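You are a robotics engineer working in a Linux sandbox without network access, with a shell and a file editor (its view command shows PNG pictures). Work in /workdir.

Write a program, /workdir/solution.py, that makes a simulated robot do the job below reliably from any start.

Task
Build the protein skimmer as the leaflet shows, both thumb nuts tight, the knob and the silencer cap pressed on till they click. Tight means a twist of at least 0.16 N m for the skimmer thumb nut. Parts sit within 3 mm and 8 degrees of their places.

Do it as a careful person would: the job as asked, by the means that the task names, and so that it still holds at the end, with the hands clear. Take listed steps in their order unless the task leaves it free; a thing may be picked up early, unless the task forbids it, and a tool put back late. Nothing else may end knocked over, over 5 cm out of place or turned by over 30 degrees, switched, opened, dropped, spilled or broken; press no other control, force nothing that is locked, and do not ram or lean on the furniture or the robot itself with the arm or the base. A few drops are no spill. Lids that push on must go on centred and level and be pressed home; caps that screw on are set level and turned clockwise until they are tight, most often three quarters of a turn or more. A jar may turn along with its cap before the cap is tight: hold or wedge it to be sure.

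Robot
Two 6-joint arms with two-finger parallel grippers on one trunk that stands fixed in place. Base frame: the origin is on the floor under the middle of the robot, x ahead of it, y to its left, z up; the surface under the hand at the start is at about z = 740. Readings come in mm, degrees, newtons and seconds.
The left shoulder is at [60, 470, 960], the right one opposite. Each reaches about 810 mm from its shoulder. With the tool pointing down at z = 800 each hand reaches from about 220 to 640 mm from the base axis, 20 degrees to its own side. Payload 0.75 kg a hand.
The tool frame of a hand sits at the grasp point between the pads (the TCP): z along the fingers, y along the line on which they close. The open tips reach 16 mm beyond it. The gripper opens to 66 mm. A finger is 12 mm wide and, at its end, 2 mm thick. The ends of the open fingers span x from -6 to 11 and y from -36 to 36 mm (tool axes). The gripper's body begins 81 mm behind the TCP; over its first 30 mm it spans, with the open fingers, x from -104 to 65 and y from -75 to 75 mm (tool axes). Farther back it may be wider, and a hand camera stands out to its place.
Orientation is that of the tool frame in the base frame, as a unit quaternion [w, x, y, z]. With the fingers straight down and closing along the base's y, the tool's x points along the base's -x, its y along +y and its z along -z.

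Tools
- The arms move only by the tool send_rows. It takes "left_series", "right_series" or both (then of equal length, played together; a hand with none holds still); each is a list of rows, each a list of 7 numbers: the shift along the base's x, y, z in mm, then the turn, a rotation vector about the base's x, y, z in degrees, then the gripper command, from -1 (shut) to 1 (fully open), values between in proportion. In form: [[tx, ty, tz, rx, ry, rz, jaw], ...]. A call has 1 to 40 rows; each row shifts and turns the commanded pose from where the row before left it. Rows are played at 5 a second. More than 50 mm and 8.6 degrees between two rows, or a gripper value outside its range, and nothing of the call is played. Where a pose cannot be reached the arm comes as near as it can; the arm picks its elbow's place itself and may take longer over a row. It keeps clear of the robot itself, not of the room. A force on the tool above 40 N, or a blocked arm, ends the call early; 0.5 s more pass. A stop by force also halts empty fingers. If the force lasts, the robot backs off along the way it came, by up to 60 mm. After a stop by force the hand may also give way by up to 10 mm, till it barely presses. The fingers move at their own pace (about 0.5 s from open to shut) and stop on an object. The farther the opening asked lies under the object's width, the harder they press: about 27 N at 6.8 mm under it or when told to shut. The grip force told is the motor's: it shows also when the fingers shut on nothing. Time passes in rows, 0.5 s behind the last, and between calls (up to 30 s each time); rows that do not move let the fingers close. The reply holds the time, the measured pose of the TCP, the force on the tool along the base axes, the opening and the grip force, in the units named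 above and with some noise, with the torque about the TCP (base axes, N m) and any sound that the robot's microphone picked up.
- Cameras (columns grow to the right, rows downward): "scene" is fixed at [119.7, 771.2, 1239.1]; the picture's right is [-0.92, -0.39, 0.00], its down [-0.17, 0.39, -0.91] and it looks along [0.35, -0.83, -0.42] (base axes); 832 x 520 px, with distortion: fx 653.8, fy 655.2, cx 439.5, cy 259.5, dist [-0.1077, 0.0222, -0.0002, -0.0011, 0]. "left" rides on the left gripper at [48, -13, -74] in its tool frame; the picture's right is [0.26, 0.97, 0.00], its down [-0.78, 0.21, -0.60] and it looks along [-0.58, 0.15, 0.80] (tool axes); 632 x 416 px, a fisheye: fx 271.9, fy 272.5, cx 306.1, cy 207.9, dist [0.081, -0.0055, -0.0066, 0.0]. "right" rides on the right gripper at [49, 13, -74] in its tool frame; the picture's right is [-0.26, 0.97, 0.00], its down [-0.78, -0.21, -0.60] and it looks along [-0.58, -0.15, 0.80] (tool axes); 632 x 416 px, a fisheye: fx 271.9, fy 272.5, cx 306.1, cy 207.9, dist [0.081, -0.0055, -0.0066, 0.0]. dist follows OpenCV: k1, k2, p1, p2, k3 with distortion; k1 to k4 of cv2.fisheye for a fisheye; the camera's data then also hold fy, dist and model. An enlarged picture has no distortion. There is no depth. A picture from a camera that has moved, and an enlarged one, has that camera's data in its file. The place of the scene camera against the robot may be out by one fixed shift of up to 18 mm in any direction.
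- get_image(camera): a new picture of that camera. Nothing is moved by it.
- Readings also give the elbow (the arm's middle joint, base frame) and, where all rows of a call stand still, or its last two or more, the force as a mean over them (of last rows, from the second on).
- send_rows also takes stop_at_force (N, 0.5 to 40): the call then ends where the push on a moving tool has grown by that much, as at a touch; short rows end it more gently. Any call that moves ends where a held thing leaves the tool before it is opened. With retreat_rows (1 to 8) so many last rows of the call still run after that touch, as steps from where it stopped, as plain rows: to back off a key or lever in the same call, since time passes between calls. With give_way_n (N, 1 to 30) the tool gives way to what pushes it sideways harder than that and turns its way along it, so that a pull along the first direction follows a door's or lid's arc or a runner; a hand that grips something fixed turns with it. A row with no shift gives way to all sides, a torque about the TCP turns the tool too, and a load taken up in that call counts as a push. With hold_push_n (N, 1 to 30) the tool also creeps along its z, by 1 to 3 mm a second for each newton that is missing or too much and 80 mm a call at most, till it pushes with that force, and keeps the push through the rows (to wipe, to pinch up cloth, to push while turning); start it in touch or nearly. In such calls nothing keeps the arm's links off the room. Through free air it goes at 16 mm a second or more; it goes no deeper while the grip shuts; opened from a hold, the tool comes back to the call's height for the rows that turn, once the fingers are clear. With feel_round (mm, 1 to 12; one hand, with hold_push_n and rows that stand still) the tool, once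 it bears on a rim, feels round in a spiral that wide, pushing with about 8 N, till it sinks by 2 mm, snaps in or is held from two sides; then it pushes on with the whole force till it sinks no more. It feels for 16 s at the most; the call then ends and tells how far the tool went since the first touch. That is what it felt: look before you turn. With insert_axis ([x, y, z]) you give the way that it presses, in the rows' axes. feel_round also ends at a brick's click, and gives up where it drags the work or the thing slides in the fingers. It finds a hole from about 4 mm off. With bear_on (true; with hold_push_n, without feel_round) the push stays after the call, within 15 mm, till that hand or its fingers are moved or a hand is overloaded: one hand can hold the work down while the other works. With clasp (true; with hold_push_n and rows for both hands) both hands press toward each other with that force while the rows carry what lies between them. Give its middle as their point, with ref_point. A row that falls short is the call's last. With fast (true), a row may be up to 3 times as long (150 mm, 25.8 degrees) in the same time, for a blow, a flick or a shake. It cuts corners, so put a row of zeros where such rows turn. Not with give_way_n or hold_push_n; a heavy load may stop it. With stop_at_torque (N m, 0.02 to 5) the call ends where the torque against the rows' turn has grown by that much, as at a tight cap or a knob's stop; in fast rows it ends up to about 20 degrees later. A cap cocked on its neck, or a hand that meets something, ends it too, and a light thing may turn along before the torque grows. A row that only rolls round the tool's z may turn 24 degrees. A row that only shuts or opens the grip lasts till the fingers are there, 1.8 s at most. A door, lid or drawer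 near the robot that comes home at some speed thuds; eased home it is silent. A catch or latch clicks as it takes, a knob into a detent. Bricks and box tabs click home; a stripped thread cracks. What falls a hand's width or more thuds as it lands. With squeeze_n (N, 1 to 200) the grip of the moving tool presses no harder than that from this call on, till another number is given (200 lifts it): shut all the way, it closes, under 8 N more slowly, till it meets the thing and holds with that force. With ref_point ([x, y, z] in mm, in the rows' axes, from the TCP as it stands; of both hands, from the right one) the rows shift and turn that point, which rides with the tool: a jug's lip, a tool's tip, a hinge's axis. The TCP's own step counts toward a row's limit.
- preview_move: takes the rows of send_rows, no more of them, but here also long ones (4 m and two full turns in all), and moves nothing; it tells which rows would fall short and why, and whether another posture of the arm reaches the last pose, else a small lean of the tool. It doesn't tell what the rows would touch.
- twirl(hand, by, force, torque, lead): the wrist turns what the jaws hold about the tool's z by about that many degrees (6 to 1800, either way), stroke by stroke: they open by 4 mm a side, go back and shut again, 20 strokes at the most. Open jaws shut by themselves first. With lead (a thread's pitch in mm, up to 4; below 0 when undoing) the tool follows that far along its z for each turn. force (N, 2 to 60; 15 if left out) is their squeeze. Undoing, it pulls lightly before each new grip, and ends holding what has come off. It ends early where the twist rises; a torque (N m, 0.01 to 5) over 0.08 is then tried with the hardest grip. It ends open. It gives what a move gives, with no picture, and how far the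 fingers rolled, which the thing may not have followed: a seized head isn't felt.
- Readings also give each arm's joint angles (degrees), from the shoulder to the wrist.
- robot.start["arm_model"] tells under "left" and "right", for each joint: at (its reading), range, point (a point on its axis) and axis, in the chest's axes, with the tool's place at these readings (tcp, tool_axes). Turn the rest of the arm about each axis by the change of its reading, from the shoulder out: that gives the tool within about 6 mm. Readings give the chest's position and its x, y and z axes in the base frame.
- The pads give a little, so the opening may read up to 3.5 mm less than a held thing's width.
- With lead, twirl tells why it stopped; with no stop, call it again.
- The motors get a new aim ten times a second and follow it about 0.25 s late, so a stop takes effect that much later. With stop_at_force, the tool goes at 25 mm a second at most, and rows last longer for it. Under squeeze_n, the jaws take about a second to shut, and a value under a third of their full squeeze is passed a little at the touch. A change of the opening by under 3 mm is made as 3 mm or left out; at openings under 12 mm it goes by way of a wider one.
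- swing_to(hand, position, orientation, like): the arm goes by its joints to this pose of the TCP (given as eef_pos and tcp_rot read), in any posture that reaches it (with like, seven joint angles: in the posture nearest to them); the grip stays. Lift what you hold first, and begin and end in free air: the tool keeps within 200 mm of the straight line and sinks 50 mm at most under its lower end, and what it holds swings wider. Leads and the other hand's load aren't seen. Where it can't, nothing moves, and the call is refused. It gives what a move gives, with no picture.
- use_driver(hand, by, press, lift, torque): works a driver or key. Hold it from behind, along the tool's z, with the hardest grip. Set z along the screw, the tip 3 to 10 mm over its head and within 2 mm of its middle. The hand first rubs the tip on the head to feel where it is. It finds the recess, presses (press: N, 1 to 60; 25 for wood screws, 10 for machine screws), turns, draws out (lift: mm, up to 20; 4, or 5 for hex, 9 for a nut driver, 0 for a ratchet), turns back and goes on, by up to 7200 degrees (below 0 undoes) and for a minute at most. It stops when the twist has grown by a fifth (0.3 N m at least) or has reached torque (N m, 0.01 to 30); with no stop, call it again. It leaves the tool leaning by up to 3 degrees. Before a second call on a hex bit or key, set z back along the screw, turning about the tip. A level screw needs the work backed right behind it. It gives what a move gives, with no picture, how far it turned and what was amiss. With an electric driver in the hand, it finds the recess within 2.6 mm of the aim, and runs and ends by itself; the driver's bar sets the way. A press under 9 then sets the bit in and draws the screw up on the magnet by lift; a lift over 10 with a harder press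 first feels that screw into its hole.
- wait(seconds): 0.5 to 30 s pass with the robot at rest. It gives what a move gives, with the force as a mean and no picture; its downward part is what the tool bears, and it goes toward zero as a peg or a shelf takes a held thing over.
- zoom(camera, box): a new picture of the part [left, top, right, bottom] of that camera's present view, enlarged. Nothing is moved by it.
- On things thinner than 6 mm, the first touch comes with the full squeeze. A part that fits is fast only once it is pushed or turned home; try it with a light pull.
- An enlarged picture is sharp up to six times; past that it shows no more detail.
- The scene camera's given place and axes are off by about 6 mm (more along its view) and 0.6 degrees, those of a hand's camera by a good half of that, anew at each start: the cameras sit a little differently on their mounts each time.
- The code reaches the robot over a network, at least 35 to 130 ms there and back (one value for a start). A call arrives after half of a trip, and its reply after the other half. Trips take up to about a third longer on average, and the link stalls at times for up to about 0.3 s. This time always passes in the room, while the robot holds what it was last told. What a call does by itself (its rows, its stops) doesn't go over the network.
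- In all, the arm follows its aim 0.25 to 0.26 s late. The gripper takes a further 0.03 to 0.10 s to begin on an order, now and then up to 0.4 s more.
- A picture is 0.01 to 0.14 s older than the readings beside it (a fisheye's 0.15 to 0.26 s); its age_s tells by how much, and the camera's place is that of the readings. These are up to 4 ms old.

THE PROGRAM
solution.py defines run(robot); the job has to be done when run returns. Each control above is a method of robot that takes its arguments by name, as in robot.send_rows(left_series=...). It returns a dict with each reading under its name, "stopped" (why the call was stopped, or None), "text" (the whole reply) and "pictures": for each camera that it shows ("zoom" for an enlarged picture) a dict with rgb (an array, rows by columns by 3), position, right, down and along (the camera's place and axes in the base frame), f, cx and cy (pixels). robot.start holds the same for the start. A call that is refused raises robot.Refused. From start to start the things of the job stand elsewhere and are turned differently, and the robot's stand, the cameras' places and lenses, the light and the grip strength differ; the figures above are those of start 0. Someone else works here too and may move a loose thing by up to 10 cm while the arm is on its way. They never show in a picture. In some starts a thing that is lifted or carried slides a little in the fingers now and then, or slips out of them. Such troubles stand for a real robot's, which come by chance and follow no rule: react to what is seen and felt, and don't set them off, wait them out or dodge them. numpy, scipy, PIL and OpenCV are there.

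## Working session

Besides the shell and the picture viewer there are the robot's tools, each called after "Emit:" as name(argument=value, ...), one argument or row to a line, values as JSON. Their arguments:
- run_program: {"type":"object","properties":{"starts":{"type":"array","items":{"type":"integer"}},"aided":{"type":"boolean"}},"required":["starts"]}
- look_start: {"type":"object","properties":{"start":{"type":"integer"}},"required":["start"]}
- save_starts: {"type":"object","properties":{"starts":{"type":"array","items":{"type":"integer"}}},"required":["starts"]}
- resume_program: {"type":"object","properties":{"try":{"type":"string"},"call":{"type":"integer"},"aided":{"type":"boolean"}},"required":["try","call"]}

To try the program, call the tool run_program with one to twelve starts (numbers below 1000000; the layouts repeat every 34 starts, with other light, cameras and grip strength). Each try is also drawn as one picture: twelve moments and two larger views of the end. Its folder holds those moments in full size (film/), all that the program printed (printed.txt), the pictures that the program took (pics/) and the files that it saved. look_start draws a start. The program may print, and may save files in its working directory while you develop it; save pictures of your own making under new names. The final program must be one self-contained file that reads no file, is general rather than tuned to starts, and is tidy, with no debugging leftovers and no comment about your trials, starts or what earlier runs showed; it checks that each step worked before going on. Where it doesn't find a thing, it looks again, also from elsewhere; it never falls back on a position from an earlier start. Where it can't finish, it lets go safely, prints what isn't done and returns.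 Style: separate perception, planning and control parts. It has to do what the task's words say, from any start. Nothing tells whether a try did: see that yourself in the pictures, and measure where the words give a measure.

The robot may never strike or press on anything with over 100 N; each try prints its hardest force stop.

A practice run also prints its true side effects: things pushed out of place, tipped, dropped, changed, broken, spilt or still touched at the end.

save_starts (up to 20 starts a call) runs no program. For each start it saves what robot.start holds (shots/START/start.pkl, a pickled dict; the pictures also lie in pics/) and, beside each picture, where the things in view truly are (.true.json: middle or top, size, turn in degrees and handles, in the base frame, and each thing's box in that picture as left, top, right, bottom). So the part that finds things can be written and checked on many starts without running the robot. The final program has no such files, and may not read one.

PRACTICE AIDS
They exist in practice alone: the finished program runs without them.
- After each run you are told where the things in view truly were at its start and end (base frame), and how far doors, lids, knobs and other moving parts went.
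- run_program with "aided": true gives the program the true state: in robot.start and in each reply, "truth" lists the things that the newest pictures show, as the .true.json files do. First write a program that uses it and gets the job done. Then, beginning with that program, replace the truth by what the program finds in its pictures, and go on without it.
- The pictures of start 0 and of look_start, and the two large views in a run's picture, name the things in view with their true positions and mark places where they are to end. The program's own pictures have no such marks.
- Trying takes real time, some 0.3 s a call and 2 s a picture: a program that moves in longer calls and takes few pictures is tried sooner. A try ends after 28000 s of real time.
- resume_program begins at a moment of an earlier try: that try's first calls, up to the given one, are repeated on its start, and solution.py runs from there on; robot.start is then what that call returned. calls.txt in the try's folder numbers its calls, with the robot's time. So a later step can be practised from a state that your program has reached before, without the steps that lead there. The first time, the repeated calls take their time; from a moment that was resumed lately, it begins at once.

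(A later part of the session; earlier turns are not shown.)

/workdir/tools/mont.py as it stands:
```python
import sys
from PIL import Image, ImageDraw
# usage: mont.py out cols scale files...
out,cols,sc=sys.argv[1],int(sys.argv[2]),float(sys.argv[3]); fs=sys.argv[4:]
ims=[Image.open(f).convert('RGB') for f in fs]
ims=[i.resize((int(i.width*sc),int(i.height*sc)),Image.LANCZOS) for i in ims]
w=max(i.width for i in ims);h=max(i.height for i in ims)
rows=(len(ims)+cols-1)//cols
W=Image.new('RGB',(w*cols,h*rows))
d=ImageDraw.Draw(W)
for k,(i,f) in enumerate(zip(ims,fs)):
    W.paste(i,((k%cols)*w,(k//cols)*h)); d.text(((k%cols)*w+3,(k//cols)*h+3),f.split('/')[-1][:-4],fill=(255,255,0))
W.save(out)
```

```bash
cd /workdir && cat src/c_parts.py src/e_world.py; cat exp/e14.py exp/common.py
```

```text
# ======================================================================
# The robot's hand and the parts of the kit, in mm; a part's origin is the middle of its underside
# ======================================================================

TABLE_Z = 740.0
PLATFORM_X, PLATFORM_Z = 195.0, 845.0

PADS = np.array([3.55, 0.0, 13.6])
HAND_BODY = [box(FINGER, *span, outlined=False) for span in (
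    ((-21, 22), (-75, 75), (-104, -76)), ((-35, 35), (-45, 45), (-104, -91)), ((-35, 35), (-35, 35), (-215, -104)),
    ((-113, -35), (-24, 24), (-140, -98)))]
ARM_LINK = [rod(FINGER, 36, -25, 325, outlined=False)]


def table_top(corners):
    return [Block(TABLE, [(x, y, z) for x, y in corners for z in (TABLE_Z - 30, TABLE_Z)])]


@functools.lru_cache
def hand_camera(sign):
    return [box(FINGER, (22, 48), (-sign * 5, -sign * 22), (-94, -85), False),
            box(FINGER, (43, 68), (-sign * 1, -sign * 28), (-99, -70), False)]


@functools.lru_cache(maxsize=64)
def fingers(width):
    """The two fingers at an opening, in the tool's axes."""
    blade = (((-1.45, 8.55), (0.05, 1.7), 15.6), ((-19.3, 18.15), (4.95, 24.1), -34))
    bulge = (((-19, 18), (5, 24), -33), ((-23, 28), (5.5, 28), -43), ((-27, 31), (5.5, 29), -52),
             ((-27, 28), (5.5, 29), -60))
    root = (((-20, 22), (4, 29), -60), ((-20, 22), (4, 29), -76))
    return [Block(FINGER, [(x, side * (width / 2 + y), z) for xs, ys, z in piece for x in xs for y in ys], piece is blade)
            for side in (1, -1) for piece in (blade, bulge, root)]


def tube(material, inner, outer, bottom, top):
    return Lathe(material, [(inner, bottom), (outer, bottom), (outer, top), (inner, top)])


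def seal(inner, outer, c):
    return Lathe(BLACK, [(inner + c, 0), (outer - c, 0), (outer, c), (outer, 5 - c), (outer - c, 5), (inner + c, 5),
                         (inner, 5 - c), (inner, c)])


SHAPES = {
    "base": [
        Block(WHITE, [(sx * (89.8 - d), sy * (59.8 - d), z) for sx in (1, -1) for sy in (1, -1)
                      for d, z in ((1.9, 0), (0, 1.9), (0, 10.4), (1.6, 12))]),
        *[rod(WHITE, 6, 12, 127, (x, -10)) for x in (-66, 66)],
        *[Lathe(STEEL, [(0, 127), (3, 127), (3, 143), (1.9, 144), (0, 144)], (x, -10)) for x in (-66, 66)],
        Lathe(WHITE, [(20.75, 12), (25.2, 12), (25.2, 21.5), (23.7, 23), (22.25, 23), (20.75, 21.5)], (0, -10)),
        Lathe(BLUE, [(5.45, 12), (10.25, 12), (10.25, 26), (8.25, 26), (5.45, 23)], (-46, 36)),
        Lathe(RED, [(8.55, 12), (13.3, 12), (13.3, 26), (11.4, 26), (8.55, 23)], (46, 36))],
    "seal board": [box(WOOD, (-97, 72), (-35.5, 35.5), (0, 8)), box(WOOD, (-76.5, -4.5), (-8, 8), (8, 17)),
                   box(WOOD, (15, 66.5), (-6, 6), (8, 17))],
    "pipe stand": [box(WOOD, (-51, 117.5), (-34.5, 34.5), (0, 8)), box(WOOD, (-46, 47), (-22, 22), (8, 40))],
    "pump": [Lathe(BLACK, [(0, 0), (19, 0), (20, 1), (20, 37), (16.4, 40), (5.95, 40), (5.95, 54.5), (4.5, 56), (0, 56)])],
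    "large seal": [seal(25.87, 29.13, 0.65)],
    "bubble plate": [Lathe(RED, [(6.5, 0), (23.55, 0), (23.55, 10.5), (22.55, 11.5), (6.5, 11.5)])],
    "body tube": [tube(GLASS, 25.85, 29, 0, 110)],
    "cone plate": [
        box(RED, (-79.9, 79.9), (-35.8, 61.9), (0.1, 7.9)),
        Lathe(WHITE, [(11, 8), (29, 8), (18, 30.5), (18, 50), (15.55, 50), (14.4, 48.8), (14.4, 36), (11, 36)]),
        *[rod(RED, radius, 7, 7.92, at) for radius, at in ((3.75, (66, 0)), (3.75, (-66, 0)), (5.8, (-46, 46)),
                                                           (8.8, (46, 46)))]],
    "thumb nut": [Lathe(WHITE, [(3.4, 0), (8, 0), (8, 6), (12.55, 6), (12.55, 16), (11.5, 17), (3.4, 17)])],
    "air pipe": [Lathe(BLUE, [(2.75, 0), (4, 0), (5, 1), (5, 144), (4, 145), (2.75, 145)])],
    "outlet pipe": [Lathe(WHITE, [(5.5, 0), (7, 0), (8, 1), (8, 149), (7, 150), (5.5, 150)])],
    "silencer": [Lathe(BLUE, [(5.4, 0), (8.9, 0), (8.9, 9.7), (15, 14.2), (15, 16), (18.5, 19.3), (18.5, 27), (15, 27),
                              (15, 35.6), (11.9, 35.6), (11.9, 16), (0, 16), (0, 12), (5.4, 12)])],
    "knob": [Lathe(BLACK, [(8.3, 0), (14.25, 0), (14.25, 11.3), (13.85, 11.8), (13.85, 15.6), (11.8, 17.7), (0, 17.7),
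                           (0, 12), (8.3, 12)])],
    "foam": [Lathe(YELLOW, [(0, 0), (9.8, 0), (11.2, 1.4), (11.2, 30.5), (9.7, 32), (0, 32)])],
    "silencer cap": [Lathe(WHITE, [(15.4, 0), (18.5, 0), (18.5, 24), (16.5, 26), (0, 26), (0, 22), (15.4, 22)])],
    "neck tube": [tube(GLASS, 11.15, 14, 0, 63.6)],
    "small seal": [seal(14.55, 19.05, 0.8)],
    "collection cup": [tube(RED, 14.65, 29.05, 0, 3), tube(GLASS, 26, 29.05, 3, 59.7), tube(GLASS, 14.65, 17.3, 3, 21.7)],
    "cup lid": [Lathe(RED, [(0, 0), (23.2, 0), (25.2, 2), (25.2, 6), (30, 6), (30, 9), (29, 10), (0, 10)]),
                Lathe(WHITE, [(0, 10), (9, 10), (9, 24), (7, 26), (0, 26)])],
}

RIDERS = {"seal board": {"large seal": (-40, 0, 17), "small seal": (40, 0, 17)},
          "pipe stand": {"outlet pipe": (-25, 0, 8), "air pipe": (25, 0, 8)}}


@functools.lru_cache
def cloud(kind):
    return surface(SHAPES[kind], 5.0)


class Grip(NamedTuple):
    """Where the pads take a part: across its middle, or across its wall at a radius."""
    height: float
    width: float
    wall: float = 0.0
    lift: float = 25.0
    pinch: float = 66.0
    centre: tuple = (0, 0)
    tuck: float = 1.7
    weight: float = 0.0


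GRIPS = {
    "base": Grip(17, 50.3, centre=(0, -10), weight=4.2), "large seal": Grip(4.3, 3.1, wall=27.6, tuck=3),
    "pump": Grip(30, 40), "bubble plate": Grip(7, 47.1), "body tube": Grip(99, 58),
    "cone plate": Grip(41, 36, weight=1.3), "thumb nut": Grip(10, 25.1),
    "air pipe": Grip(136, 10, lift=52), "outlet pipe": Grip(140, 16, lift=52), "silencer": Grip(24, 37, lift=40),
    "knob": Grip(10, 28.3), "foam": Grip(26, 22.4, pinch=6), "silencer cap": Grip(17, 37), "neck tube": Grip(54, 28),
    "small seal": Grip(4.3, 4.4, wall=16.8, tuck=2.2), "collection cup": Grip(50, 58.1), "cup lid": Grip(19, 18),
}


class Finish(NamedTuple):
    """How deep and how near the middle a part lies once it has entered, the least and most force that push it home,
    and the depth from which it stays by itself."""
    depth: float
    leeway: float
    forces: tuple = ()
    hold: float = 2.0


FINISHES = {"set": Finish(2.2, 5, (5, 15)), "press": Finish(2.2, 5, (30, 35)), "click": Finish(0.4, 1.9, (30, 35)),
            "slip on": Finish(0.8, 1.5, (20, 30), 0.3), "screw": Finish(0.4, 1.9)}


class Step(NamedTuple):
    """A part goes to a seat in its host's axes; the gates are the heights above the seat at which it must enter."""
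    part: str
    host: str
    seat: tuple
    gates: tuple
    finish: str = "set"
    hooked: bool = False


LEAFLET = [
    Step("large seal", "base", (0, -10, 12), (11,), "slip on"),
    Step("pump", "base", (0, -10, 12), (11,)),
    Step("bubble plate", "pump", (0, 0, 40), (16,)),
    Step("body tube", "base", (0, -10, 17), (47, 6)),
    Step("cone plate", "base", (0, -10, 127), (17,)),
    Step("first nut", "base", (-66, -10, 135), (9,), "screw"),
    Step("second nut", "base", (66, -10, 135), (9,), "screw"),
    Step("air pipe", "base", (-46, 36, 12), (123, 14), "press"),
    Step("outlet pipe", "base", (46, 36, 12), (123, 14), "press"),
    Step("silencer", "air pipe", (0, 0, 133), (12,)),
    Step("knob", "outlet pipe", (0, 0, 138), (12,), "click"),
    Step("foam", "silencer", (0, 0, 16), (19.6,)),
    Step("silencer cap", "silencer", (0, 0, 27), (21, 8.6), "click"),
    Step("neck tube", "cone plate", (0, 0, 36), (14,)),
    Step("small seal", "neck tube", (0, 0, 14), (49.6,), "slip on", hooked=True),
    Step("collection cup", "neck tube", (0, 0, 19), (44.6,)),
    Step("cup lid", "collection cup", (0, 0, 53.2), (6.5,), "press"),
]


# ======================================================================
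# Perception: one estimate of the arms' errors, the cameras and all things
# ======================================================================

def spreads(level=0.0, height=0.0, tilt=0.0, turn=0.0):
    """Standard deviations of a twist, from millimetres and degrees."""
    return np.array([level, level, height, tilt * DEG, tilt * DEG, turn * DEG])


def both_parts(R):
    """A rotation as it acts on twists."""
    return np.kron(np.eye(2), R)


class Frame:
    """A pose in its parent's axes, or in the room's if it has none."""

    def __init__(self, estimate, parent, local, spread):
        self.parent, self.local = parent, local
        self.slot = estimate.add(self, spread)

    @property
    def T(self):
        return pose_of(self.parent) @ self.local

    def hangs_on(self, other):
        return self.parent is not None and (self.parent is other or self.parent.hangs_on(other))

    def motion(self):
        """The frame's twist in the room for each of its six errors."""
        return both_parts(pose_of(self.parent)[:3, :3])

    def correct(self, change):
        self.local = nudged(self.local, change)


def pose_of(frame):
    return np.eye(4) if frame is None else frame.T


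class Joints(Frame):
    """An arm's tool as its joints place it: each joint reads wrong by a fixed angle."""

    def __init__(self, estimate, shoulder):
        super().__init__(estimate, shoulder, np.eye(4), np.radians([0.8, 0.4, 0.4, 2.2, 2.0, 2.6]))
        self.read, self.offsets = np.zeros(6), np.zeros(6)

    @property
    def angles(self):
        return self.read + self.offsets

    def motion(self):
        return super().motion() @ jacobian(self.angles)

    def correct(self, change=0.0):
        self.offsets = self.offsets + change
        self.local = forward(self.angles)


class Estimate:
    """A Kalman filter over frames that hang on one another."""

    def __init__(self):
        self.frames, self.P = [], np.zeros((0, 0))

    def add(self, frame, spread):
        slot = slice(len(self.P), len(self.P) + 6)
        self.P = np.pad(self.P, (0, 6))
        self.P[slot, slot] = np.diag(spread ** 2)
        self.frames.append(frame)
        return slot

    def sensitivity(self, frame, point):
        H = np.zeros((6, len(self.P)))
        while frame is not None:
            motion = frame.motion()
            motion[:3] += np.cross(motion[3:].T, point - frame.T[:3, 3]).T
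            H[:, frame.slot], frame = motion, frame.parent
        return H

    def relative(self, frame, observer):
        """The frame's pose in the observer's axes, and how that depends on all errors."""
        T, back = frame.T, inv(pose_of(observer))
        H = self.sensitivity(frame, T[:3, 3]) - self.sensitivity(observer, T[:3, 3])
        return back @ T, both_parts(back[:3, :3]) @ H

    def expected(self, frame, observer):
        """The frame's pose in the observer's axes, and its covariance."""
        T, H = self.relative(frame, observer)
        return T, H @ self.P @ H.T

    def observe(self, frame, observer, seen, information, pull=0.0):
        """Takes in that the frame lies at a pose in the observer's axes, as surely as the information says."""
        done = np.zeros(len(self.P))
        for _ in range(3):
            T, H = self.relative(frame, observer)
            gain = self.P @ H.T @ np.linalg.inv(np.eye(6) + information @ H @ self.P @ H.T)
            change = gain @ (pull + information @ (twist_between(T, seen) + H @ done)) - done
            for each in self.frames:
                each.correct(change[each.slot])
            done += change
            if np.abs(change.reshape(-1, 6) / spreads(1, 1, 0.3, 0.3)).max() < 1:
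                break
        self.P = self.P - gain @ information @ H @ self.P
        self.P = (self.P + self.P.T) / 2

    def attach(self, frame, parent):
        """From now on the frame moves with another one."""
        frame.local, H = self.relative(frame, parent)
        frame.parent = parent
        self.P[frame.slot] = H @ self.P
        self.P[:, frame.slot] = self.P @ H.T

    def loosen(self, frame, spread, about=None):
        """The frame may have moved: the spread is in the axes and about the origin of a pose, or the frame's own."""
        about = frame.T if about is None else about
        motion = both_parts(about[:3, :3]) * spread
        motion[:3] += np.cross(motion[3:].T, frame.T[:3, 3] - about[:3, 3]).T
        motion = frame.motion().T @ motion
        self.P[frame.slot, frame.slot] += motion @ motion.T

    def fade(self, frame, kept, spread):
        """Forgets part of what is known of a frame that strays round its parent."""
        frame.local = nudged(np.eye(4), kept * twist_between(np.eye(4), frame.local))
        self.P[frame.slot] *= kept
        self.P[:, frame.slot] *= kept
        self.P[frame.slot, frame.slot] += np.diag(spread ** 2) * (1 - kept ** 2)

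    def put(self, frame, parent, local, spread):
        """Forgets where the frame was, and starts anew from a guess."""
        self.fade(frame, 0.0, spread)
        frame.parent, frame.local = parent, local
def main(r):
    w=World(r); J=Job(w)
    try:
        J.scout.calibrate(); J.scout.survey(); checkpoint(w,'surveyed'); J.make_room()
        J.ATTEMPTS=6
        J.build([LEAFLET[k] for k in (0,3,4,13,14)])
        log('ALL DONE')
    except Trouble as t: log('GAVE UP',t)
    J.park()

from types import SimpleNamespace
import pickle, time, os, traceback
np.set_printoptions(precision=2, suppress=True, linewidth=200)
U6=spreads(1,1,1,1)
DBG=dict(n=0,t=0,f=None,keep=True)
def log(*a):
    if DBG['f'] is None: DBG['f']=open('dbg.txt','w')
    print('%d %.0f|'%(DBG['n'],DBG['t']),*a,file=DBG['f'],flush=True)
class Rec:
    def __init__(s, robot):
        s.r=robot; s.start=robot.start; s.Refused=robot.Refused; s.log=[]; s.n=0; s.tag=None
        s.log.append(dict(n=0,call='start',kw={},rep=dict(robot.start),tag=None))
    def __getattr__(s,name):
        if name.startswith('__'): raise AttributeError(name)
        f=getattr(s.r,name)
        def g(**kw):
            s.n+=1
            r=f(**kw); DBG['n']=s.n; DBG['t']=r.get('time',DBG['t']); rep=dict(r)
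            rep['pictures']={c:{k:(v if k!='rgb' else cv2.imencode('.jpg',v,[1,95,7,0x111111])[1]) for k,v in p.items()} for c,p in r.get('pictures',{}).items()}
            odd=[l for l in r['text'].split('\n') if not l.startswith(('time','left_','right_','chest','truth','Picture','picture','stops so far')) and 'joints allow' not in l]
            if odd and name!='zoom': log('   TEXT',name,' / '.join(odd)[:500])
            s.log.append(dict(n=s.n,call=name,kw=kw,rep=rep,tag=s.tag)); return r
        return g
    def save(s): pickle.dump(s.log,open('log.pkl','wb')); pickle.dump(FITS,open('fits.pkl','wb'))
def draw(pic,solids,T,others=(),im=None,text=None,up=1):
    if im is None: im=cv2.resize(np.ascontiguousarray(pic.rgb[...,::-1]),None,fx=up,fy=up,interpolation=cv2.INTER_CUBIC)
    o=Outline(pic,solids,T,list(others),1.0,700)
    for p,c in zip(pic.project(apply(T,o.points)),o.contour):
        cv2.circle(im,tuple(int(v) for v in np.round(((p+.5)*up-.5)*16)),14,(255,0,255) if c else (0,255,255),-1,16,4)
    if text: cv2.putText(im,text,(5,22),0,.7,(0,255,0),2)
    return im
FITS=[]
def watch():
    os.makedirs('fits',exist_ok=True); plain=World.fit
    def fit(w,camera,picture,solids,frame):
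        f=plain(w,camera,picture,solids,frame); name=([t.name for t in w.things.values() if t.frame is frame]+['fingers'])[0]
        d=both_parts(camera.frame.T[:3,:3])@twist_between(f.guess,f.T)/U6
        log('   fit',camera.name,name,'q%.2f n%d'%(f.quality,f.count),d.round(1))
        K={id(v):k for k,v in SHAPES.items()}
        FITS.append(dict(n=DBG['n'],cam=camera.name,name=name,T=f.T,G=f.guess,cov=f.covariance,C=camera.frame.T,q=f.quality,table=picture.table,others=[(K.get(id(s)) or [(b.material,b.corners) for b in s],T) for s,T,_ in f.others if s is not ARM_LINK]))
        picture.im=draw(picture,solids,f.T,[o[:2] for o in f.others],getattr(picture,'im',None)); picture.k=getattr(picture,'k',0)+1
        cv2.putText(picture.im,'%d %s %.2f'%(DBG['n'],name,f.quality),(5,24*picture.k),0,.8,(0,255,0),2)
        cv2.imwrite('fits/%04d.jpg'%DBG['n'],picture.im); return f
    World.fit=fit; follow=Arm.follow
    def fol(a,path,**k):
        before=[a.angles,*path][-2]; follow(a,path,**k); a.robot.log[-1].update(side=a.side,want=path[-1]-a.joints.offsets,d=path[-1]-before,aim=a.last_aim,got=a.joints.read,rows=len(path))
    Arm.follow=fol
real_run=run
def run(robot):
    rec=Rec(robot); watch()
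    try: main(rec)
    except BaseException: log(traceback.format_exc()); raise SystemExit(1)
    finally: rec.save()
NAMES={'skimmer base':'base','skimmer pump':'pump','air silencer':'silencer','silencer foam':'foam','skimmer thumb nut':'first nut','skimmer thumb nut2':'second nut'}
def truth(r):
    d={}
    for t in r['truth']:
        n=t['name']
        while n in d: n+='2'
        d[n]=t
    return d
def cheat(w,start):
    tr={NAMES.get(n,n):t for n,t in truth(start).items()}; T={}
    for n,t in tr.items(): T[n]=pose([*t['centre'][:2],t['foot_top_z'][0]],rot_z(t['yaw']*DEG))
    T['cone plate']=T['cone plate']@pose([0,-13,0]); T['seal board']=T['large seal']@pose([40,0,-17]); T['pipe stand']=T['outlet pipe']@pose([25,0,-8])
    if abs(T['base'][0,3]-405)<3: T['knob']=pose([521,-364,740]); T['silencer cap']=pose([387,-469.5,740])
    w.table=table_top(lattice((215 if 'knob' in T else 253,800),(-560,560)))
    for n in T:
        t=w.things[n]; t.located=True; w.estimate.put(t.frame,None,T[n],spreads(1 if n=='base' else 2,.1,.02,0 if t.round else 1))
def checkpoint(w,name):
    F=w.estimate.frames; r=w.arms[0].robot
    pickle.dump(dict(start=r.start,P=w.estimate.P,frames=[(None if f.parent is None else F.index(f.parent),f.local) for f in F],table=w.table[0].corners[::2,:2],loc={n:(t.located,t.secured,F.index(t.frame)) for n,t in w.things.items()},
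      arms=[(a.joints.read,a.joints.offsets,a.opening,a.extra_sag,a.last_aim,a.command) for a in w.arms],tables=[c.table for c in w.eyes.values()],n=r.n),open('ck_%d.pkl'%r.n,'wb')); log('CHECKPOINT',name)
def restore(r,run,n):
    d=pickle.load(open(f'/workdir/runs/{run}/ck_{n}.pkl','rb')); old(d); now=r.start; r.start=d['start']; w=World(r); F=w.estimate.frames; w.estimate.P=d['P']; w.table=table_top(d['table']) if 'table' in d else table_top(lattice((d['edge'],760),(-680,680))); r.n=DBG['n']=d['n']
    for f,(p,l) in zip(F,d['frames']): f.parent=None if p is None else F[p]; f.local=l
    for n,t in w.things.items(): t.located,t.secured,k=d['loc'][n]; t.frame=F[k]
    for a,v in zip(w.arms,d['arms']):
        a.joints.read,a.joints.offsets,a.opening,a.extra_sag,a.last_aim,a.command=v
        if now: a.take(now)
    for c,t in zip(w.eyes.values(),d['tables']): c.table=t
    return w
def old(d):
    if 'edge' in d:
        del d['frames'][6]; d['frames']=[(p if p is None or p<6 else p-1,l) for p,l in d['frames']]; k=np.r_[0:36,42:len(d['P'])]; d['P']=d['P'][np.ix_(k,k)]; del d['tables'][0]
        d['loc']={n:(v,False,8+i) for i,(n,v) in enumerate(d['loc'].items())}
```

```bash
cd /workdir && for s in 36 43; do echo "=== $s"; awk '/CHECKPOINT 14/{p=1} p' runs/036_start$s/dbg.txt | grep -v '   fit' | cut -c1-200 | head -60; done
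```

```text
=== 36
322 400| CHECKPOINT 14 small seal
322 400| pick small seal left lean 0 cost 3.2
328 412|   at [ 0.5  -0.24 -0.12 -0.07  0.25  0.19]
329 413|   width 4.3
338 428|   measured [-1.46 -0.81 63.52] tilt 0.7 F [-6.8 13.1 -3. ]
341 432|   anchored [ 1.54 -1.15  1.81 -0.37 -0.28  0.04]
348 438|   dipped [-3.76 -0.12 52.44] way [0.97 0.22 0.  ]
349 439|   drawn [ 1.7   0.3  50.83]
350 441|   laid [ 5.71  0.16 49.64]
351 443|   pushed [ 4.12  0.47 48.86] [-7.4 11.5  2.1]
356 446|   measured [ 3.6   2.48 48.69] tilt 4.7 F [-1.4  4.4 -2.8]
356 446|   CAUGHT False 5.1 [ 0.27 -0.15  3.76  1.7  -1.8   0.4 ]
360 450|   measured [ 2.73  1.25 56.6 ] tilt 4.1 F [ 2.4 -5.4 -1.9]
363 454|   anchored [-1.55 -2.3   1.27 -0.4  -0.1  -0.35]
368 459|   dipped [-2.85 -0.75 49.69] way [0.97 0.22 0.  ]
369 460|   drawn [-0.74 -0.3  49.3 ]
370 463|   laid [ 5.54  1.97 49.37]
371 464|   pushed [ 4.66  1.2  49.15] [-0.7 -1.3  4.4]
377 468|   measured [ 2.73  2.88 48.69] tilt 4.1 F [ 4.8 -6.8 -0.8]
377 468|   CAUGHT False 6.6 [-0.29 -0.83  3.21  1.03 -1.51 -0.06]
381 471|   measured [ 2.87  0.13 59.13] tilt 1.1 F [ 0.6 -0.9 -4.6]
388 479|   dipped [-2.47 -0.55 51.72] way [0.97 0.22 0.  ]
389 480|   drawn [-1.42 -0.56 51.19]
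390 483|   laid [ 0.5   0.19 48.83]
391 485|   pushed [ 0.39  0.5  47.52] [ 2.5 -1.   6.1]
397 488|   measured [ 1.83 -2.36 55.44] tilt 7.3 F [-0.1  4.4 -5. ]
397 488|   CAUGHT False 1.8 [-0.69 -1.36 -2.95 -3.66  2.28  0.13]
401 492|   measured [ 0.04  0.79 57.41] tilt 2.7 F [-5.3 13.1 -4.9]
404 496|   anchored [-5.93 -2.15 -1.63  0.09  0.36 -0.94]
407 498|   in fit: the left hand met something
407 498| TROUBLE the left hand met something
421 518|   measured [ 2.54  2.21 62.4 ] tilt 2.8 F [-6.6 12.2 -3. ]
424 522|   anchored [-2.92 -1.33 -4.44  0.55  0.19 -0.3 ]
430 527|   anchored [-3.15 -1.41 -5.76  0.52  0.39 -0.54]
433 530|   in fit: the left hand met something
433 530| TROUBLE the left hand met something
447 549|   measured [ 0.11 -1.15 61.89] tilt 4.5 F [-6.7 12.  -2.8]
450 553|   anchored [-1.87 -0.41 -4.23  0.46  0.16 -0.15]
456 559|   anchored [-3.09 -0.42 -6.55  0.94  0.6  -0.43]
459 562|   in fit: the left hand met something
459 562| TROUBLE the left hand met something
474 585|   measured [ 1.61 -1.55 61.12] tilt 0.7 F [-6.8 13.6 -3.6]
477 589|   anchored [-1.75 -1.13 -3.29  0.4   0.2  -0.18]
483 595|   anchored [-1.48  0.08 -7.06  0.91  0.44 -0.33]
486 598|   in fit: the left hand met something
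486 598| TROUBLE the left hand met something
500 617|   measured [ 0.67 -4.41 59.13] tilt 3.7 F [-7.  14.2 -4. ]
508 626|   dipped [-2.56 -1.68 48.61] way [0.92 0.38 0.  ]
509 627|   drawn [ 1.5   0.77 50.06]
510 630|   laid [ 6.1   0.65 47.74]
511 631|   pushed [ 5.11  0.77 43.15] [ 3.5 -9.   2.7]
517 635|   measured [ 7.66  4.47 45.47] tilt 9.2 F [  6.8 -14.2   2.4]
517 635|   CAUGHT False 7.2 [ 0.19  0.18  0.25  2.39 -3.04 -0.11]
521 639|   measured [ 3.96  0.61 55.39] tilt 1.2 F [-8.4 17.5 -5.5]
524 644|   dipped [-3.69 -0.85 50.4 ] way [0.92 0.38 0.  ]
525 646|   drawn [ 2.76  1.06 50.2 ]
526 648|   laid [ 4.74  0.87 47.4 ]
527 649|   pushed [ 4.25  1.6  43.6 ] [-8.8 15.9 -4.3]
530 652|   anchored [-0.79 -0.82  4.36 -0.68 -0.35  0.03]
534 654|   measured [ 4.39  1.39 43.94] tilt 6.9 F [  8.6 -16.2   2. ]
=== 43
303 393| CHECKPOINT 14 small seal
303 393| pick small seal right lean 7 cost 3.8
312 408|   anchored [-1.07 -2.56 -4.07 -0.75  0.31 -0.05]
319 414|   at [-0.04  0.71  0.49  0.03 -0.12 -0.01]
320 415|   width 4.5
328 425|   measured [ 0.21  0.21 62.55] tilt 0.4 F [6.1 9.8 1.6]
331 429|   anchored [ 0.82  1.39  2.31  0.22 -0.45  0.05]
333 431|   dipped [ 1.04  4.01 50.7 ] way [-0.42 -0.91  0.  ]
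334 433|   drawn [-1.64 -1.02 51.23]
335 435|   laid [-1.87 -2.21 48.72]
336 436|   pushed [-1.68 -0.82 47.03] [5.4 7.7 8.7]
342 440|   measured [ 0.73 -0.31 51.24] tilt 1.4 F [ 1.   0.5 -2.4]
342 440|   CAUGHT True 3.1 [-0.67  0.07 -0.32  0.62 -1.21 -0.37]
348 446| TROUBLE the small seal is not seen where it should be
365 469|   at seat small seal 0.22 [ 4.07  5.85 18.73]
368 483|   guess small seal 0.25/0.27 [ 476.78 -106.75  740.  ] 0
368 483|   guess small seal 0.20/0.25 [ 543.09 -201.61  740.  ] 0
368 483|   guess small seal 0.00/0.24 [337.5 586.5 740. ] 0
371 488|   guess small seal 0.00/0.27 [ 481.5 -105.   740. ] 0
372 497|    TEXT send_rows heard: thud, thud
422 551|   guess small seal 0.15/0.22 [ 413.17 -142.65  740.  ] 0
471 604|   guess small seal 0.15/0.23 [ 413.17 -142.65  740.  ] 0
471 604|   guess small seal 0.00/0.18 [ 443.24 -269.68  740.  ] 0
471 604|   guess small seal 0.00/0.18 [ 442.85 -270.18  748.4 ] -0
471 604|   guess small seal 0.00/0.18 [ 442.46 -270.81  755.63] -0
471 604| TROUBLE not found: small seal
488 625|   at seat small seal 0.20 [ 4.53  6.88 15.75]
491 637|   guess small seal 0.00/0.22 [342.  586.5 740. ] 0
491 637|   guess small seal 0.47/0.17 [ 404.68 -151.98  740.  ] 0
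494 642|   guess small seal 0.00/0.22 [342.  586.5 740. ] 0
497 652|   guess small seal 0.00/0.22 [342.  586.5 740. ] 0
545 705|   guess small seal 0.23/0.21 [ 405.36 -149.69  740.  ] 0
594 758|   guess small seal 0.14/0.23 [ 414.29 -144.5   740.  ] 0
594 758|   guess small seal 0.00/0.18 [ 442.31 -269.16  740.  ] 0
594 758|   guess small seal 0.00/0.18 [ 442.23 -270.03  748.45] -0
594 758|   guess small seal 0.00/0.18 [ 441.96 -270.72  756.13] 0
594 758| TROUBLE not found: small seal
611 779|   at seat small seal 0.18 [ 3.75  5.4  13.08]
614 792|   guess small seal 0.00/0.20 [340.5 586.5 740. ] 0
614 792|   guess small seal 0.47/0.17 [ 404.42 -152.01  740.  ] 0
617 796|   guess small seal 0.00/0.20 [ 859.15 -233.78  740.  ] 0
668 860|   guess small seal 0.22/0.22 [ 416.96 -144.42  740.  ] 0
717 913|   guess small seal 0.14/0.24 [ 413.54 -141.42  740.  ] 0
717 913|   guess small seal 0.00/0.18 [ 443.42 -269.75  740.  ] 0
717 913|   guess small seal 0.00/0.18 [ 442.96 -270.16  748.47] -0
717 913|   guess small seal 0.00/0.18 [ 442.53 -270.83  755.84] -0
717 913| TROUBLE not found: small seal
734 934|   at seat small seal 0.22 [ 3.9   5.74 19.61]
737 947|   guess small seal 0.00/0.19 [342. 582. 740.] 0
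737 947|   guess small seal 0.00/0.16 [ 404.77 -151.87  740.  ] 0
791 1015|   guess small seal 0.22/0.22 [ 417.67 -143.88  740.  ] 0
840 1068|   guess small seal 0.15/0.24 [ 413.33 -140.19  740.  ] 0
840 1068|   guess small seal 0.00/0.18 [ 442.04 -269.25  740.  ] 0
840 1068|   guess small seal 0.00/0.18 [ 443.14 -270.26  748.47] -0
840 1068|   guess small seal 0.00/0.18 [ 441.72 -270.84  756.25] 0
840 1068| TROUBLE not found: small seal
857 1089|   at seat small seal 0.23 [6.91 9.68 6.29]
860 1102|   guess small seal 0.00/0.20 [339.  580.5 740. ] 0
860 1102|   guess small seal 0.45/0.17 [ 404.66 -151.92  740.  ] 0
863 1107|   guess small seal 0.00/0.21 [ 860.07 -234.98  740.  ] 0
```

```bash
cd /workdir && cat tools/tt.py; cat tools/mv.py; cat tools/f.sh
```

```text
# usage: tt.py RUN a b name.. : absolute truth with tilt whenever it changes
from lib import *
run=sorted(glob.glob('/workdir/runs/'+sys.argv[1]))[-1].split('/')[-1]; last={}
for e in load(run):
    if e['rep'].get('truth') and int(sys.argv[2])<=e['n']<=int(sys.argv[3]):
        T={NAMES.get(n,n):t for n,t in truth(e['rep']).items()}
        for m in sys.argv[4:]:
            if m in T:
                v=(T[m]['centre'],T[m].get('tilt'),T[m]['yaw'])
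                if last.get(m)!=v[:2]: print(e['n'],m,*v); last[m]=v[:2]
import sys; sys.path.insert(0,'/workdir/tools')
from lib import *
run=sorted(glob.glob('/workdir/runs/%s*'%sys.argv[1]))[-1].split('/')[-1]; side=sys.argv[2]; a,b=map(int,sys.argv[3:5])
for e in load(run):
    if a<=e['n']<=b and side+'_eef_pos' in e['rep'] and e['call']!='zoom':
        r=e['rep']; p=np.array(r[side+'_eef_pos']); q=np.delete(r[side+'_joint angles'],2)
        print(e['n'],e['call'][:4],e.get('rows',' '),p,'F',np.round(r[side+'_force']),'w',r[side+'_grip_width'], *(['miss',(forward(e['got'])-forward(e['want']))[:3,3].round(1),'err',((e['got']-e['want'])/DEG)[:5],'got-aim',((e['got']-e['aim'])/DEG)[[1,2,4]]] if e.get('side')==side else ['q',q]))
# usage: f.sh run cols scale n1 n2 ...  (a-b = range)
cd /workdir; r=$(ls -d runs/$1* | head -1); c=$2; s=$3; shift 3; F=""
for n in "$@"; do for k in $(seq ${n%-*} ${n#*-}); do f=$r/fits/$(printf %04d $k).jpg; [ -f $f ] && F="$F $f"; done; done
python3 tools/mont.py /tmp/m.png $c $s $F
```

```bash
cd /workdir && for s in 34 35 42 44 45 49 51 53; do echo "=== $s"; awk '/CHECKPOINT 14/{p=1} p' runs/036_start$s/dbg.txt | grep -v '   fit' | grep -v 'guess\|sink' | cut -c1-150 | head -26; done
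```

```text
=== 34
305 396| CHECKPOINT 14 small seal
305 396| pick small seal left lean 14 cost 4.8
311 413|   at [-0.6   0.31 -0.15  0.04  0.17  0.64]
312 414|   width 4.0
320 426|   measured [-0.48  0.48 65.13] tilt 0.7 F [  6.9 -14.2   2.2]
327 434|   dipped [-3.2  -0.24 50.3 ] way [0.99 0.13 0.  ]
328 436|   drawn [ 1.18 -1.08 50.57]
329 438|   laid [ 4.93  0.52 50.12]
330 440|   pushed [ 2.09  2.13 49.96] [ 3.1 -3.2  0.7]
335 443|   measured [-0.58 -0.71 54.42] tilt 7.5 F [-5.6 12.3 -3.4]
335 443|   CAUGHT True 3.8 [ 0.3   0.08 -1.09 -4.18 -2.48  0.02]
341 449| FITTED small seal [-0.8  -0.27 49.16] tilt 7.3 False
341 449| pick small seal right lean 0 cost 3.1
348 463|   at [-0.67 -0.35 -0.21  0.03  0.01  0.07]
349 464|   width 4.0
357 474|   measured [-2.13  1.44 64.11] tilt 1.8 F [-0.3 -0.5  0.6]
361 479|   dipped [-3.27  1.14 50.67] way [ 0.96 -0.28  0.  ]
362 481|   drawn [ 0.58 -0.46 50.9 ]
363 484|   laid [ 2.42 -0.11 47.9 ]
364 484|   pushed [ 2.03 -0.31 47.76] [6.2 9.6 4.2]
371 489|   measured [-0.16 -0.57 47.81] tilt 3.4 F [5.7 9.  2. ]
371 489|   CAUGHT True 3.9 [-0.9   0.91  2.39 -0.78  1.21 -0.04]
377 495| FITTED small seal [-0.74 -0.09 48.08] tilt 3.1 False
377 495| push small seal right lean 0
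404 526| PUSHED small seal [-0.51 -0.26  0.15] tilt 0.3 True to 0.3
404 526| CHECKPOINT end
=== 35
353 450| CHECKPOINT 14 small seal
353 450| pick small seal left lean 0 cost 3.6
359 465|   at [-0.05 -0.7   0.29 -0.19  0.07  0.07]
360 466|   width 4.4
369 481|   measured [-0.31  0.42 66.39] tilt 0.9 F [  9.5 -14.8   3.9]
374 488|   dipped [ 0.95  2.97 50.77] way [-0.41 -0.91  0.  ]
375 489|   drawn [-0.82 -0.87 50.59]
376 491|   laid [-1.41 -3.1  49.16]
377 492|   pushed [-1.73 -1.68 48.6 ] [ 0.  -2.4  0.7]
384 497|   measured [-0.8  -1.03 50.13] tilt 3.8 F [-5.3 10.8 -2.8]
384 497|   CAUGHT True 3.7 [ 0.71  0.11 -1.15 -1.18 -1.21  0.62]
390 503| FITTED small seal [-0.43 -0.18 47.44] tilt 4.1 False
390 503| push small seal right lean 0
419 543| PUSHED small seal [-0.52 -0.72 -0.17] tilt 0.6 True to 0.1
419 543| CHECKPOINT end
419 543| ALL DONE
=== 42
364 486| CHECKPOINT 14 small seal
364 486| pick small seal left lean 0 cost 3.5
371 499|   anchored [ 2.08 -0.69  1.62  0.09 -0.29  0.02]
373 501|   at [-0.26 -0.06 -0.07 -0.12  0.02  0.05]
374 502|   width 4.2
383 519|   measured [-1.48  0.35 59.87] tilt 1.1 F [ 4.3 -5.   3. ]
389 526|   dipped [ 2.22  2.31 51.13] way [-0.78 -0.62  0.  ]
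390 527|   drawn [-0.9   0.61 51.28]
391 529|   laid [-1.58 -0.65 48.62]
392 530|   pushed [-1.81 -0.4  48.23] [ 0.5 -0.8  8.6]
397 533|   measured [-4.43 -0.55 53.28] tilt 2.2 F [-7.2 11.9 -3. ]
397 533|   CAUGHT False 3.5 [-0.08  0.86 -0.78  0.15  0.43 -1.81]
401 537|   measured [-0.38  1.58 56.32] tilt 0.2 F [-5.4  8.8 -3. ]
404 541|   anchored [-0.82 -1.11  2.8  -0.17  0.14  0.24]
406 544|   dipped [ 2.35  2.29 50.61] way [-0.78 -0.62  0.  ]
407 545|   drawn [-0.89  0.34 51.15]
408 547|   laid [-1.64 -0.42 49.04]
409 548|   pushed [-0.42 -0.47 48.56] [ 1.6 -4.8  1.9]
414 551|   measured [-0.55 -0.08 53.22] tilt 2.5 F [-5.4  8.2 -2.1]
414 551|   CAUGHT True 1.5 [ 0.04 -1.15 -1.96  0.1   0.88  0.  ]
420 557| FITTED small seal [ 0.96  0.09 48.73] tilt 1.6 False
420 557| push small seal left lean 7
448 594| PUSHED small seal [0.32 0.41 2.03] tilt 7.8 True to 2.4
448 594| push small seal left lean 0
468 621| PUSHED small seal [ 0.37  0.56 -0.18] tilt 0.4 True to 0.2
468 621| CHECKPOINT end
=== 44
351 434| CHECKPOINT 14 small seal
351 434| pick small seal left lean 7 cost 4.2
358 447|   at [-0.03  0.67 -0.24  0.11  0.09 -0.  ]
359 448|   width 4.2
367 460|   measured [ 0.23  0.34 64.33] tilt 0.8 F [-4.   9.3 -2.1]
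371 465|   dipped [-2.54  2.83 50.48] way [ 0.85 -0.53  0.  ]
372 467|   drawn [ 1.39 -1.35 51.98]
373 470|   laid [ 0.88 -0.49 50.5 ]
374 471|   pushed [ 0.33 -0.93 45.8 ] [-0.6  3.5  3.8]
379 474|   measured [ 1.35 -2.1  51.5 ] tilt 5.3 F [ 5.8 -8.7 -0.9]
379 474|   CAUGHT False 2.2 [ 0.13  0.11 -0.35  0.15 -0.48 -0.03]
383 477|   measured [ 0.45  0.52 58.03] tilt 1.6 F [ 4.6 -9.2  0.9]
387 483|   dipped [-2.82  0.9  49.86] way [ 0.85 -0.53  0.  ]
388 484|   drawn [ 2.03 -1.57 51.22]
389 486|   laid [ 1.99 -0.64 51.9 ]
390 488|   pushed [ 0.85 -0.9  48.18] [-3.1  6.5  4.8]
395 491|   measured [ 3.03 -1.85 51.44] tilt 2.2 F [  6.1 -10.5  -0.3]
395 491|   CAUGHT False 3.1 [ 0.63  0.37 -0.09  0.63 -1.3  -0.  ]
399 495|   measured [ 0.28  0.06 58.04] tilt 0.4 F [-7.7 14.3 -3.9]
403 500|   dipped [-2.9   2.72 51.07] way [ 0.85 -0.53  0.  ]
404 502|   drawn [ 2.01 -1.38 53.11]
405 504|   laid [ 1.78 -0.72 51.63]
406 506|   pushed [ 1.29 -1.09 48.47] [-3.8  6.   4.6]
409 508|   anchored [-2.23 -0.05 -4.5   0.81  0.43 -0.05]
413 510|   measured [ 1.39  0.97 49.58] tilt 3.7 F [-1.7  6.2 -0.1]
413 510|   CAUGHT False 2.6 [-0.   -0.18  2.28  1.01 -1.01  0.  ]
=== 45
340 477| CHECKPOINT 14 small seal
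340 477| pick small seal left lean 7 cost 4.6
347 490|   at [-0.6  -0.32 -0.39 -0.13  0.12  0.22]
348 491|   width 4.2
356 504|   measured [-0.63  0.81 66.87] tilt 0.8 F [  7.8 -16.4   3.8]
363 512|   dipped [-3.49 -1.58 51.23] way [0.84 0.55 0.  ]
364 514|   drawn [ 2.49 -1.4  50.89]
365 516|   laid [ 1.46 -0.65 50.27]
366 518|   pushed [ 0.91 -0.81 49.89] [-2.1  3.7  6.1]
369 521|   anchored [ 0.2   2.13 -1.57  0.21  0.2  -0.15]
373 523|   measured [ 2.01 -2.95 52.68] tilt 4.3 F [  8.2 -18.4   3.7]
373 523|   CAUGHT False 1.5 [ 0.16 -1.06 -0.57 -1.64 -2.89 -0.45]
377 527|   measured [-0.32 -0.03 56.46] tilt 0.1 F [-4.9  8.4 -1.7]
380 531|   anchored [-0.12 -0.41  3.27 -0.11  0.24  0.15]
383 534|   dipped [-3.06 -1.84 50.1 ] way [0.84 0.55 0.  ]
384 536|   drawn [ 1.33  0.41 51.02]
385 538|   laid [ 0.92  0.56 49.71]
386 540|   pushed [ 0.96  1.18 49.29] [-6.2 11.9  0.8]
391 543|   measured [ 1.8   1.89 54.07] tilt 1.3 F [-7.9 15.7 -4.3]
391 543|   CAUGHT False 3.0 [ 0.56  0.69 -1.16 -0.05 -0.22 -0.  ]
395 546|   measured [-1.09  0.16 57.4 ] tilt 0.1 F [-5.7 12.6 -3.7]
401 554|   dipped [-3.05 -1.62 50.88] way [0.84 0.55 0.  ]
402 555|   drawn [ 1.12  0.93 50.23]
403 558|   laid [ 3.34  3.66 49.88]
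404 560|   pushed [ 2.38  3.16 49.77] [0.7 2.2 5.4]
410 563|   measured [-0.55  0.16 53.32] tilt 10.6 F [-4.2  5.   0.5]
=== 49
302 386| CHECKPOINT 14 small seal
302 386| pick small seal right lean 7 cost 3.8
312 404|   at [ 0.32  0.78  0.39  0.26 -0.11 -0.1 ]
313 405|   width 4.1
321 417|   measured [ 1.95 -1.31 57.94] tilt 0.5 F [6.4 9.4 1.9]
326 423|   dipped [ 2.24  2.6  51.27] way [-0.65 -0.76  0.  ]
327 424|   drawn [-0.5  -1.36 50.45]
328 427|   laid [-2.04 -1.89 49.76]
329 428|   pushed [-0.02 -0.72 48.17] [-1.3 -2.2  5.8]
334 431|   measured [ 1.89 -2.29 54.84] tilt 3.6 F [ 9.8 11.8  1.7]
334 431|   CAUGHT False 2.0 [ 0.73  0.15 -2.78  2.32  0.79 -0.1 ]
338 434|   measured [ 0.33 -1.11 56.28] tilt 2.5 F [ -7.2 -10.8  -3.6]
341 439|   dipped [ 2.7   2.54 49.65] way [-0.65 -0.76  0.  ]
342 440|   drawn [-1.17 -1.27 50.88]
343 443|   laid [-2.18 -1.53 49.55]
344 444|   pushed [-1.23 -0.4  48.56] [ 0.3 -0.2  7.8]
349 447|   measured [-0.23 -0.87 48.68] tilt 0.9 F [6.8 9.  0.8]
349 447|   CAUGHT True 3.1 [ 1.66 -0.23  2.49 -0.44 -0.46  0.01]
355 453| FITTED small seal [-0.57  0.4  48.59] tilt 0.8 False
355 453| push small seal right lean 0
383 489| PUSHED small seal [-0.7  -0.04  0.25] tilt 0.2 True to 0.5
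383 489| CHECKPOINT end
383 489| ALL DONE
=== 51
327 421| CHECKPOINT 14 small seal
327 421| pick small seal right lean 7 cost 3.7
341 441|   at [-0.97 -0.52  0.6   0.1   0.21 -0.13]
342 442|   width 4.2
350 452|   measured [-0.76 -0.59 64.72] tilt 0.2 F [ 8.  11.7  2.3]
358 460|   dipped [ 3.06  3.35 50.82] way [-0.63 -0.78  0.  ]
359 462|   drawn [-1.33 -0.98 49.94]
360 464|   laid [-1.54 -3.05 48.58]
361 466|   pushed [-2.33 -2.6  48.16] [-6.2 -8.6  0. ]
367 469|   measured [-4.47 -4.74 52.47] tilt 0.6 F [ -6.9 -11.4  -4.4]
367 469|   CAUGHT False 4.4 [ 0.06 -0.77 -2.04 -2.47 -0.73 -1.74]
371 473|   measured [-2.49 -4.04 55.39] tilt 0.6 F [ -7.6 -11.2  -4.5]
374 477|   anchored [-0.17 -0.39 -2.74 -0.22  0.12 -0.12]
380 482|   anchored [-0.21 -1.44 -7.29 -0.96  0.31  0.22]
383 485|   in fit: the right hand met something
383 485| TROUBLE the right hand met something
396 496|   measured [ 0.06 -0.42 60.52] tilt 1.2 F [-5.  -9.7 -1.9]
402 504|   anchored [ 0.08 -1.89 -6.23 -0.91  0.22  0.03]
405 506|   in fit: the right hand met something
405 506| TROUBLE the right hand met something
418 518|   measured [ 0.58  0.71 62.94] tilt 0.9 F [-0.3 -1.6  2.9]
426 527|   dipped [ 1.43  2.61 50.23] way [-0.64 -0.77  0.  ]
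427 528|   drawn [ 0.04  0.54 47.87]
428 530|   laid [-2.21 -3.99 47.42]
429 532|   pushed [-2.08 -3.65 47.34] [5.9 9.1 5.2]
432 534|   anchored [-1.09  2.17  0.86  0.29 -0.18  0.2 ]
=== 53
326 412| CHECKPOINT 14 small seal
326 412| pick small seal left lean 0 cost 3.3
333 424|   at [-0.28 -0.25 -0.01 -0.17  0.02  0.12]
334 425|   width 4.3
343 441|   measured [-1.34 -1.74 64.5 ] tilt 0.9 F [-3.   5.1 -1. ]
346 446|   dipped [ 2.94  1.03 50.85] way [-0.96 -0.27  0.  ]
347 447|   drawn [-0.8   0.82 50.76]
348 449|   laid [-1.78 -0.25 48.95]
349 450|   pushed [-1.59 -0.39 48.97] [  7.4 -14.5   5.4]
355 454|   measured [-1.28  3.65 53.2 ] tilt 4.0 F [  5.9 -13.2   1.3]
355 454|   CAUGHT False 3.4 [ 0.26  0.67 -1.72 -0.49 -3.07  1.68]
359 458|   measured [ 1.19  0.43 57.2 ] tilt 0.5 F [-6.4 13.1 -4.7]
365 464|   dipped [ 3.06  1.6  50.84] way [-0.96 -0.27  0.  ]
366 466|   drawn [ 0.08  0.67 50.69]
367 468|   laid [-1.99 -0.93 49.08]
368 469|   pushed [-1.85  0.32 48.94] [ 0.  -1.5  6.5]
374 473|   measured [-0.07  3.81 49.02] tilt 5.8 F [ 0.3 -2.7  3.2]
374 473|   CAUGHT False 2.7 [ 0.18 -0.12  0.81 -2.19 -3.71  0.01]
378 476|   measured [-1.4  -0.95 57.43] tilt 2.4 F [-7.2 10.3 -3.4]
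381 480|   anchored [-1.04 -1.81  1.41 -0.22 -0.02 -0.22]
385 484|   dipped [ 2.49  0.87 51.66] way [-0.96 -0.27  0.  ]
386 486|   drawn [-0.6   0.6  51.91]
387 488|   laid [-1.01  1.39 49.39]
388 489|   pushed [-1.15  0.1  49.43] [ 0.7 -2.6  1.6]
394 493|   measured [-2.98  1.83 52.3 ] tilt 1.5 F [-5.   9.3 -2.7]
394 493|   CAUGHT False 2.9 [-0.03  1.65 -0.46  2.57 -1.28  0.  ]
```

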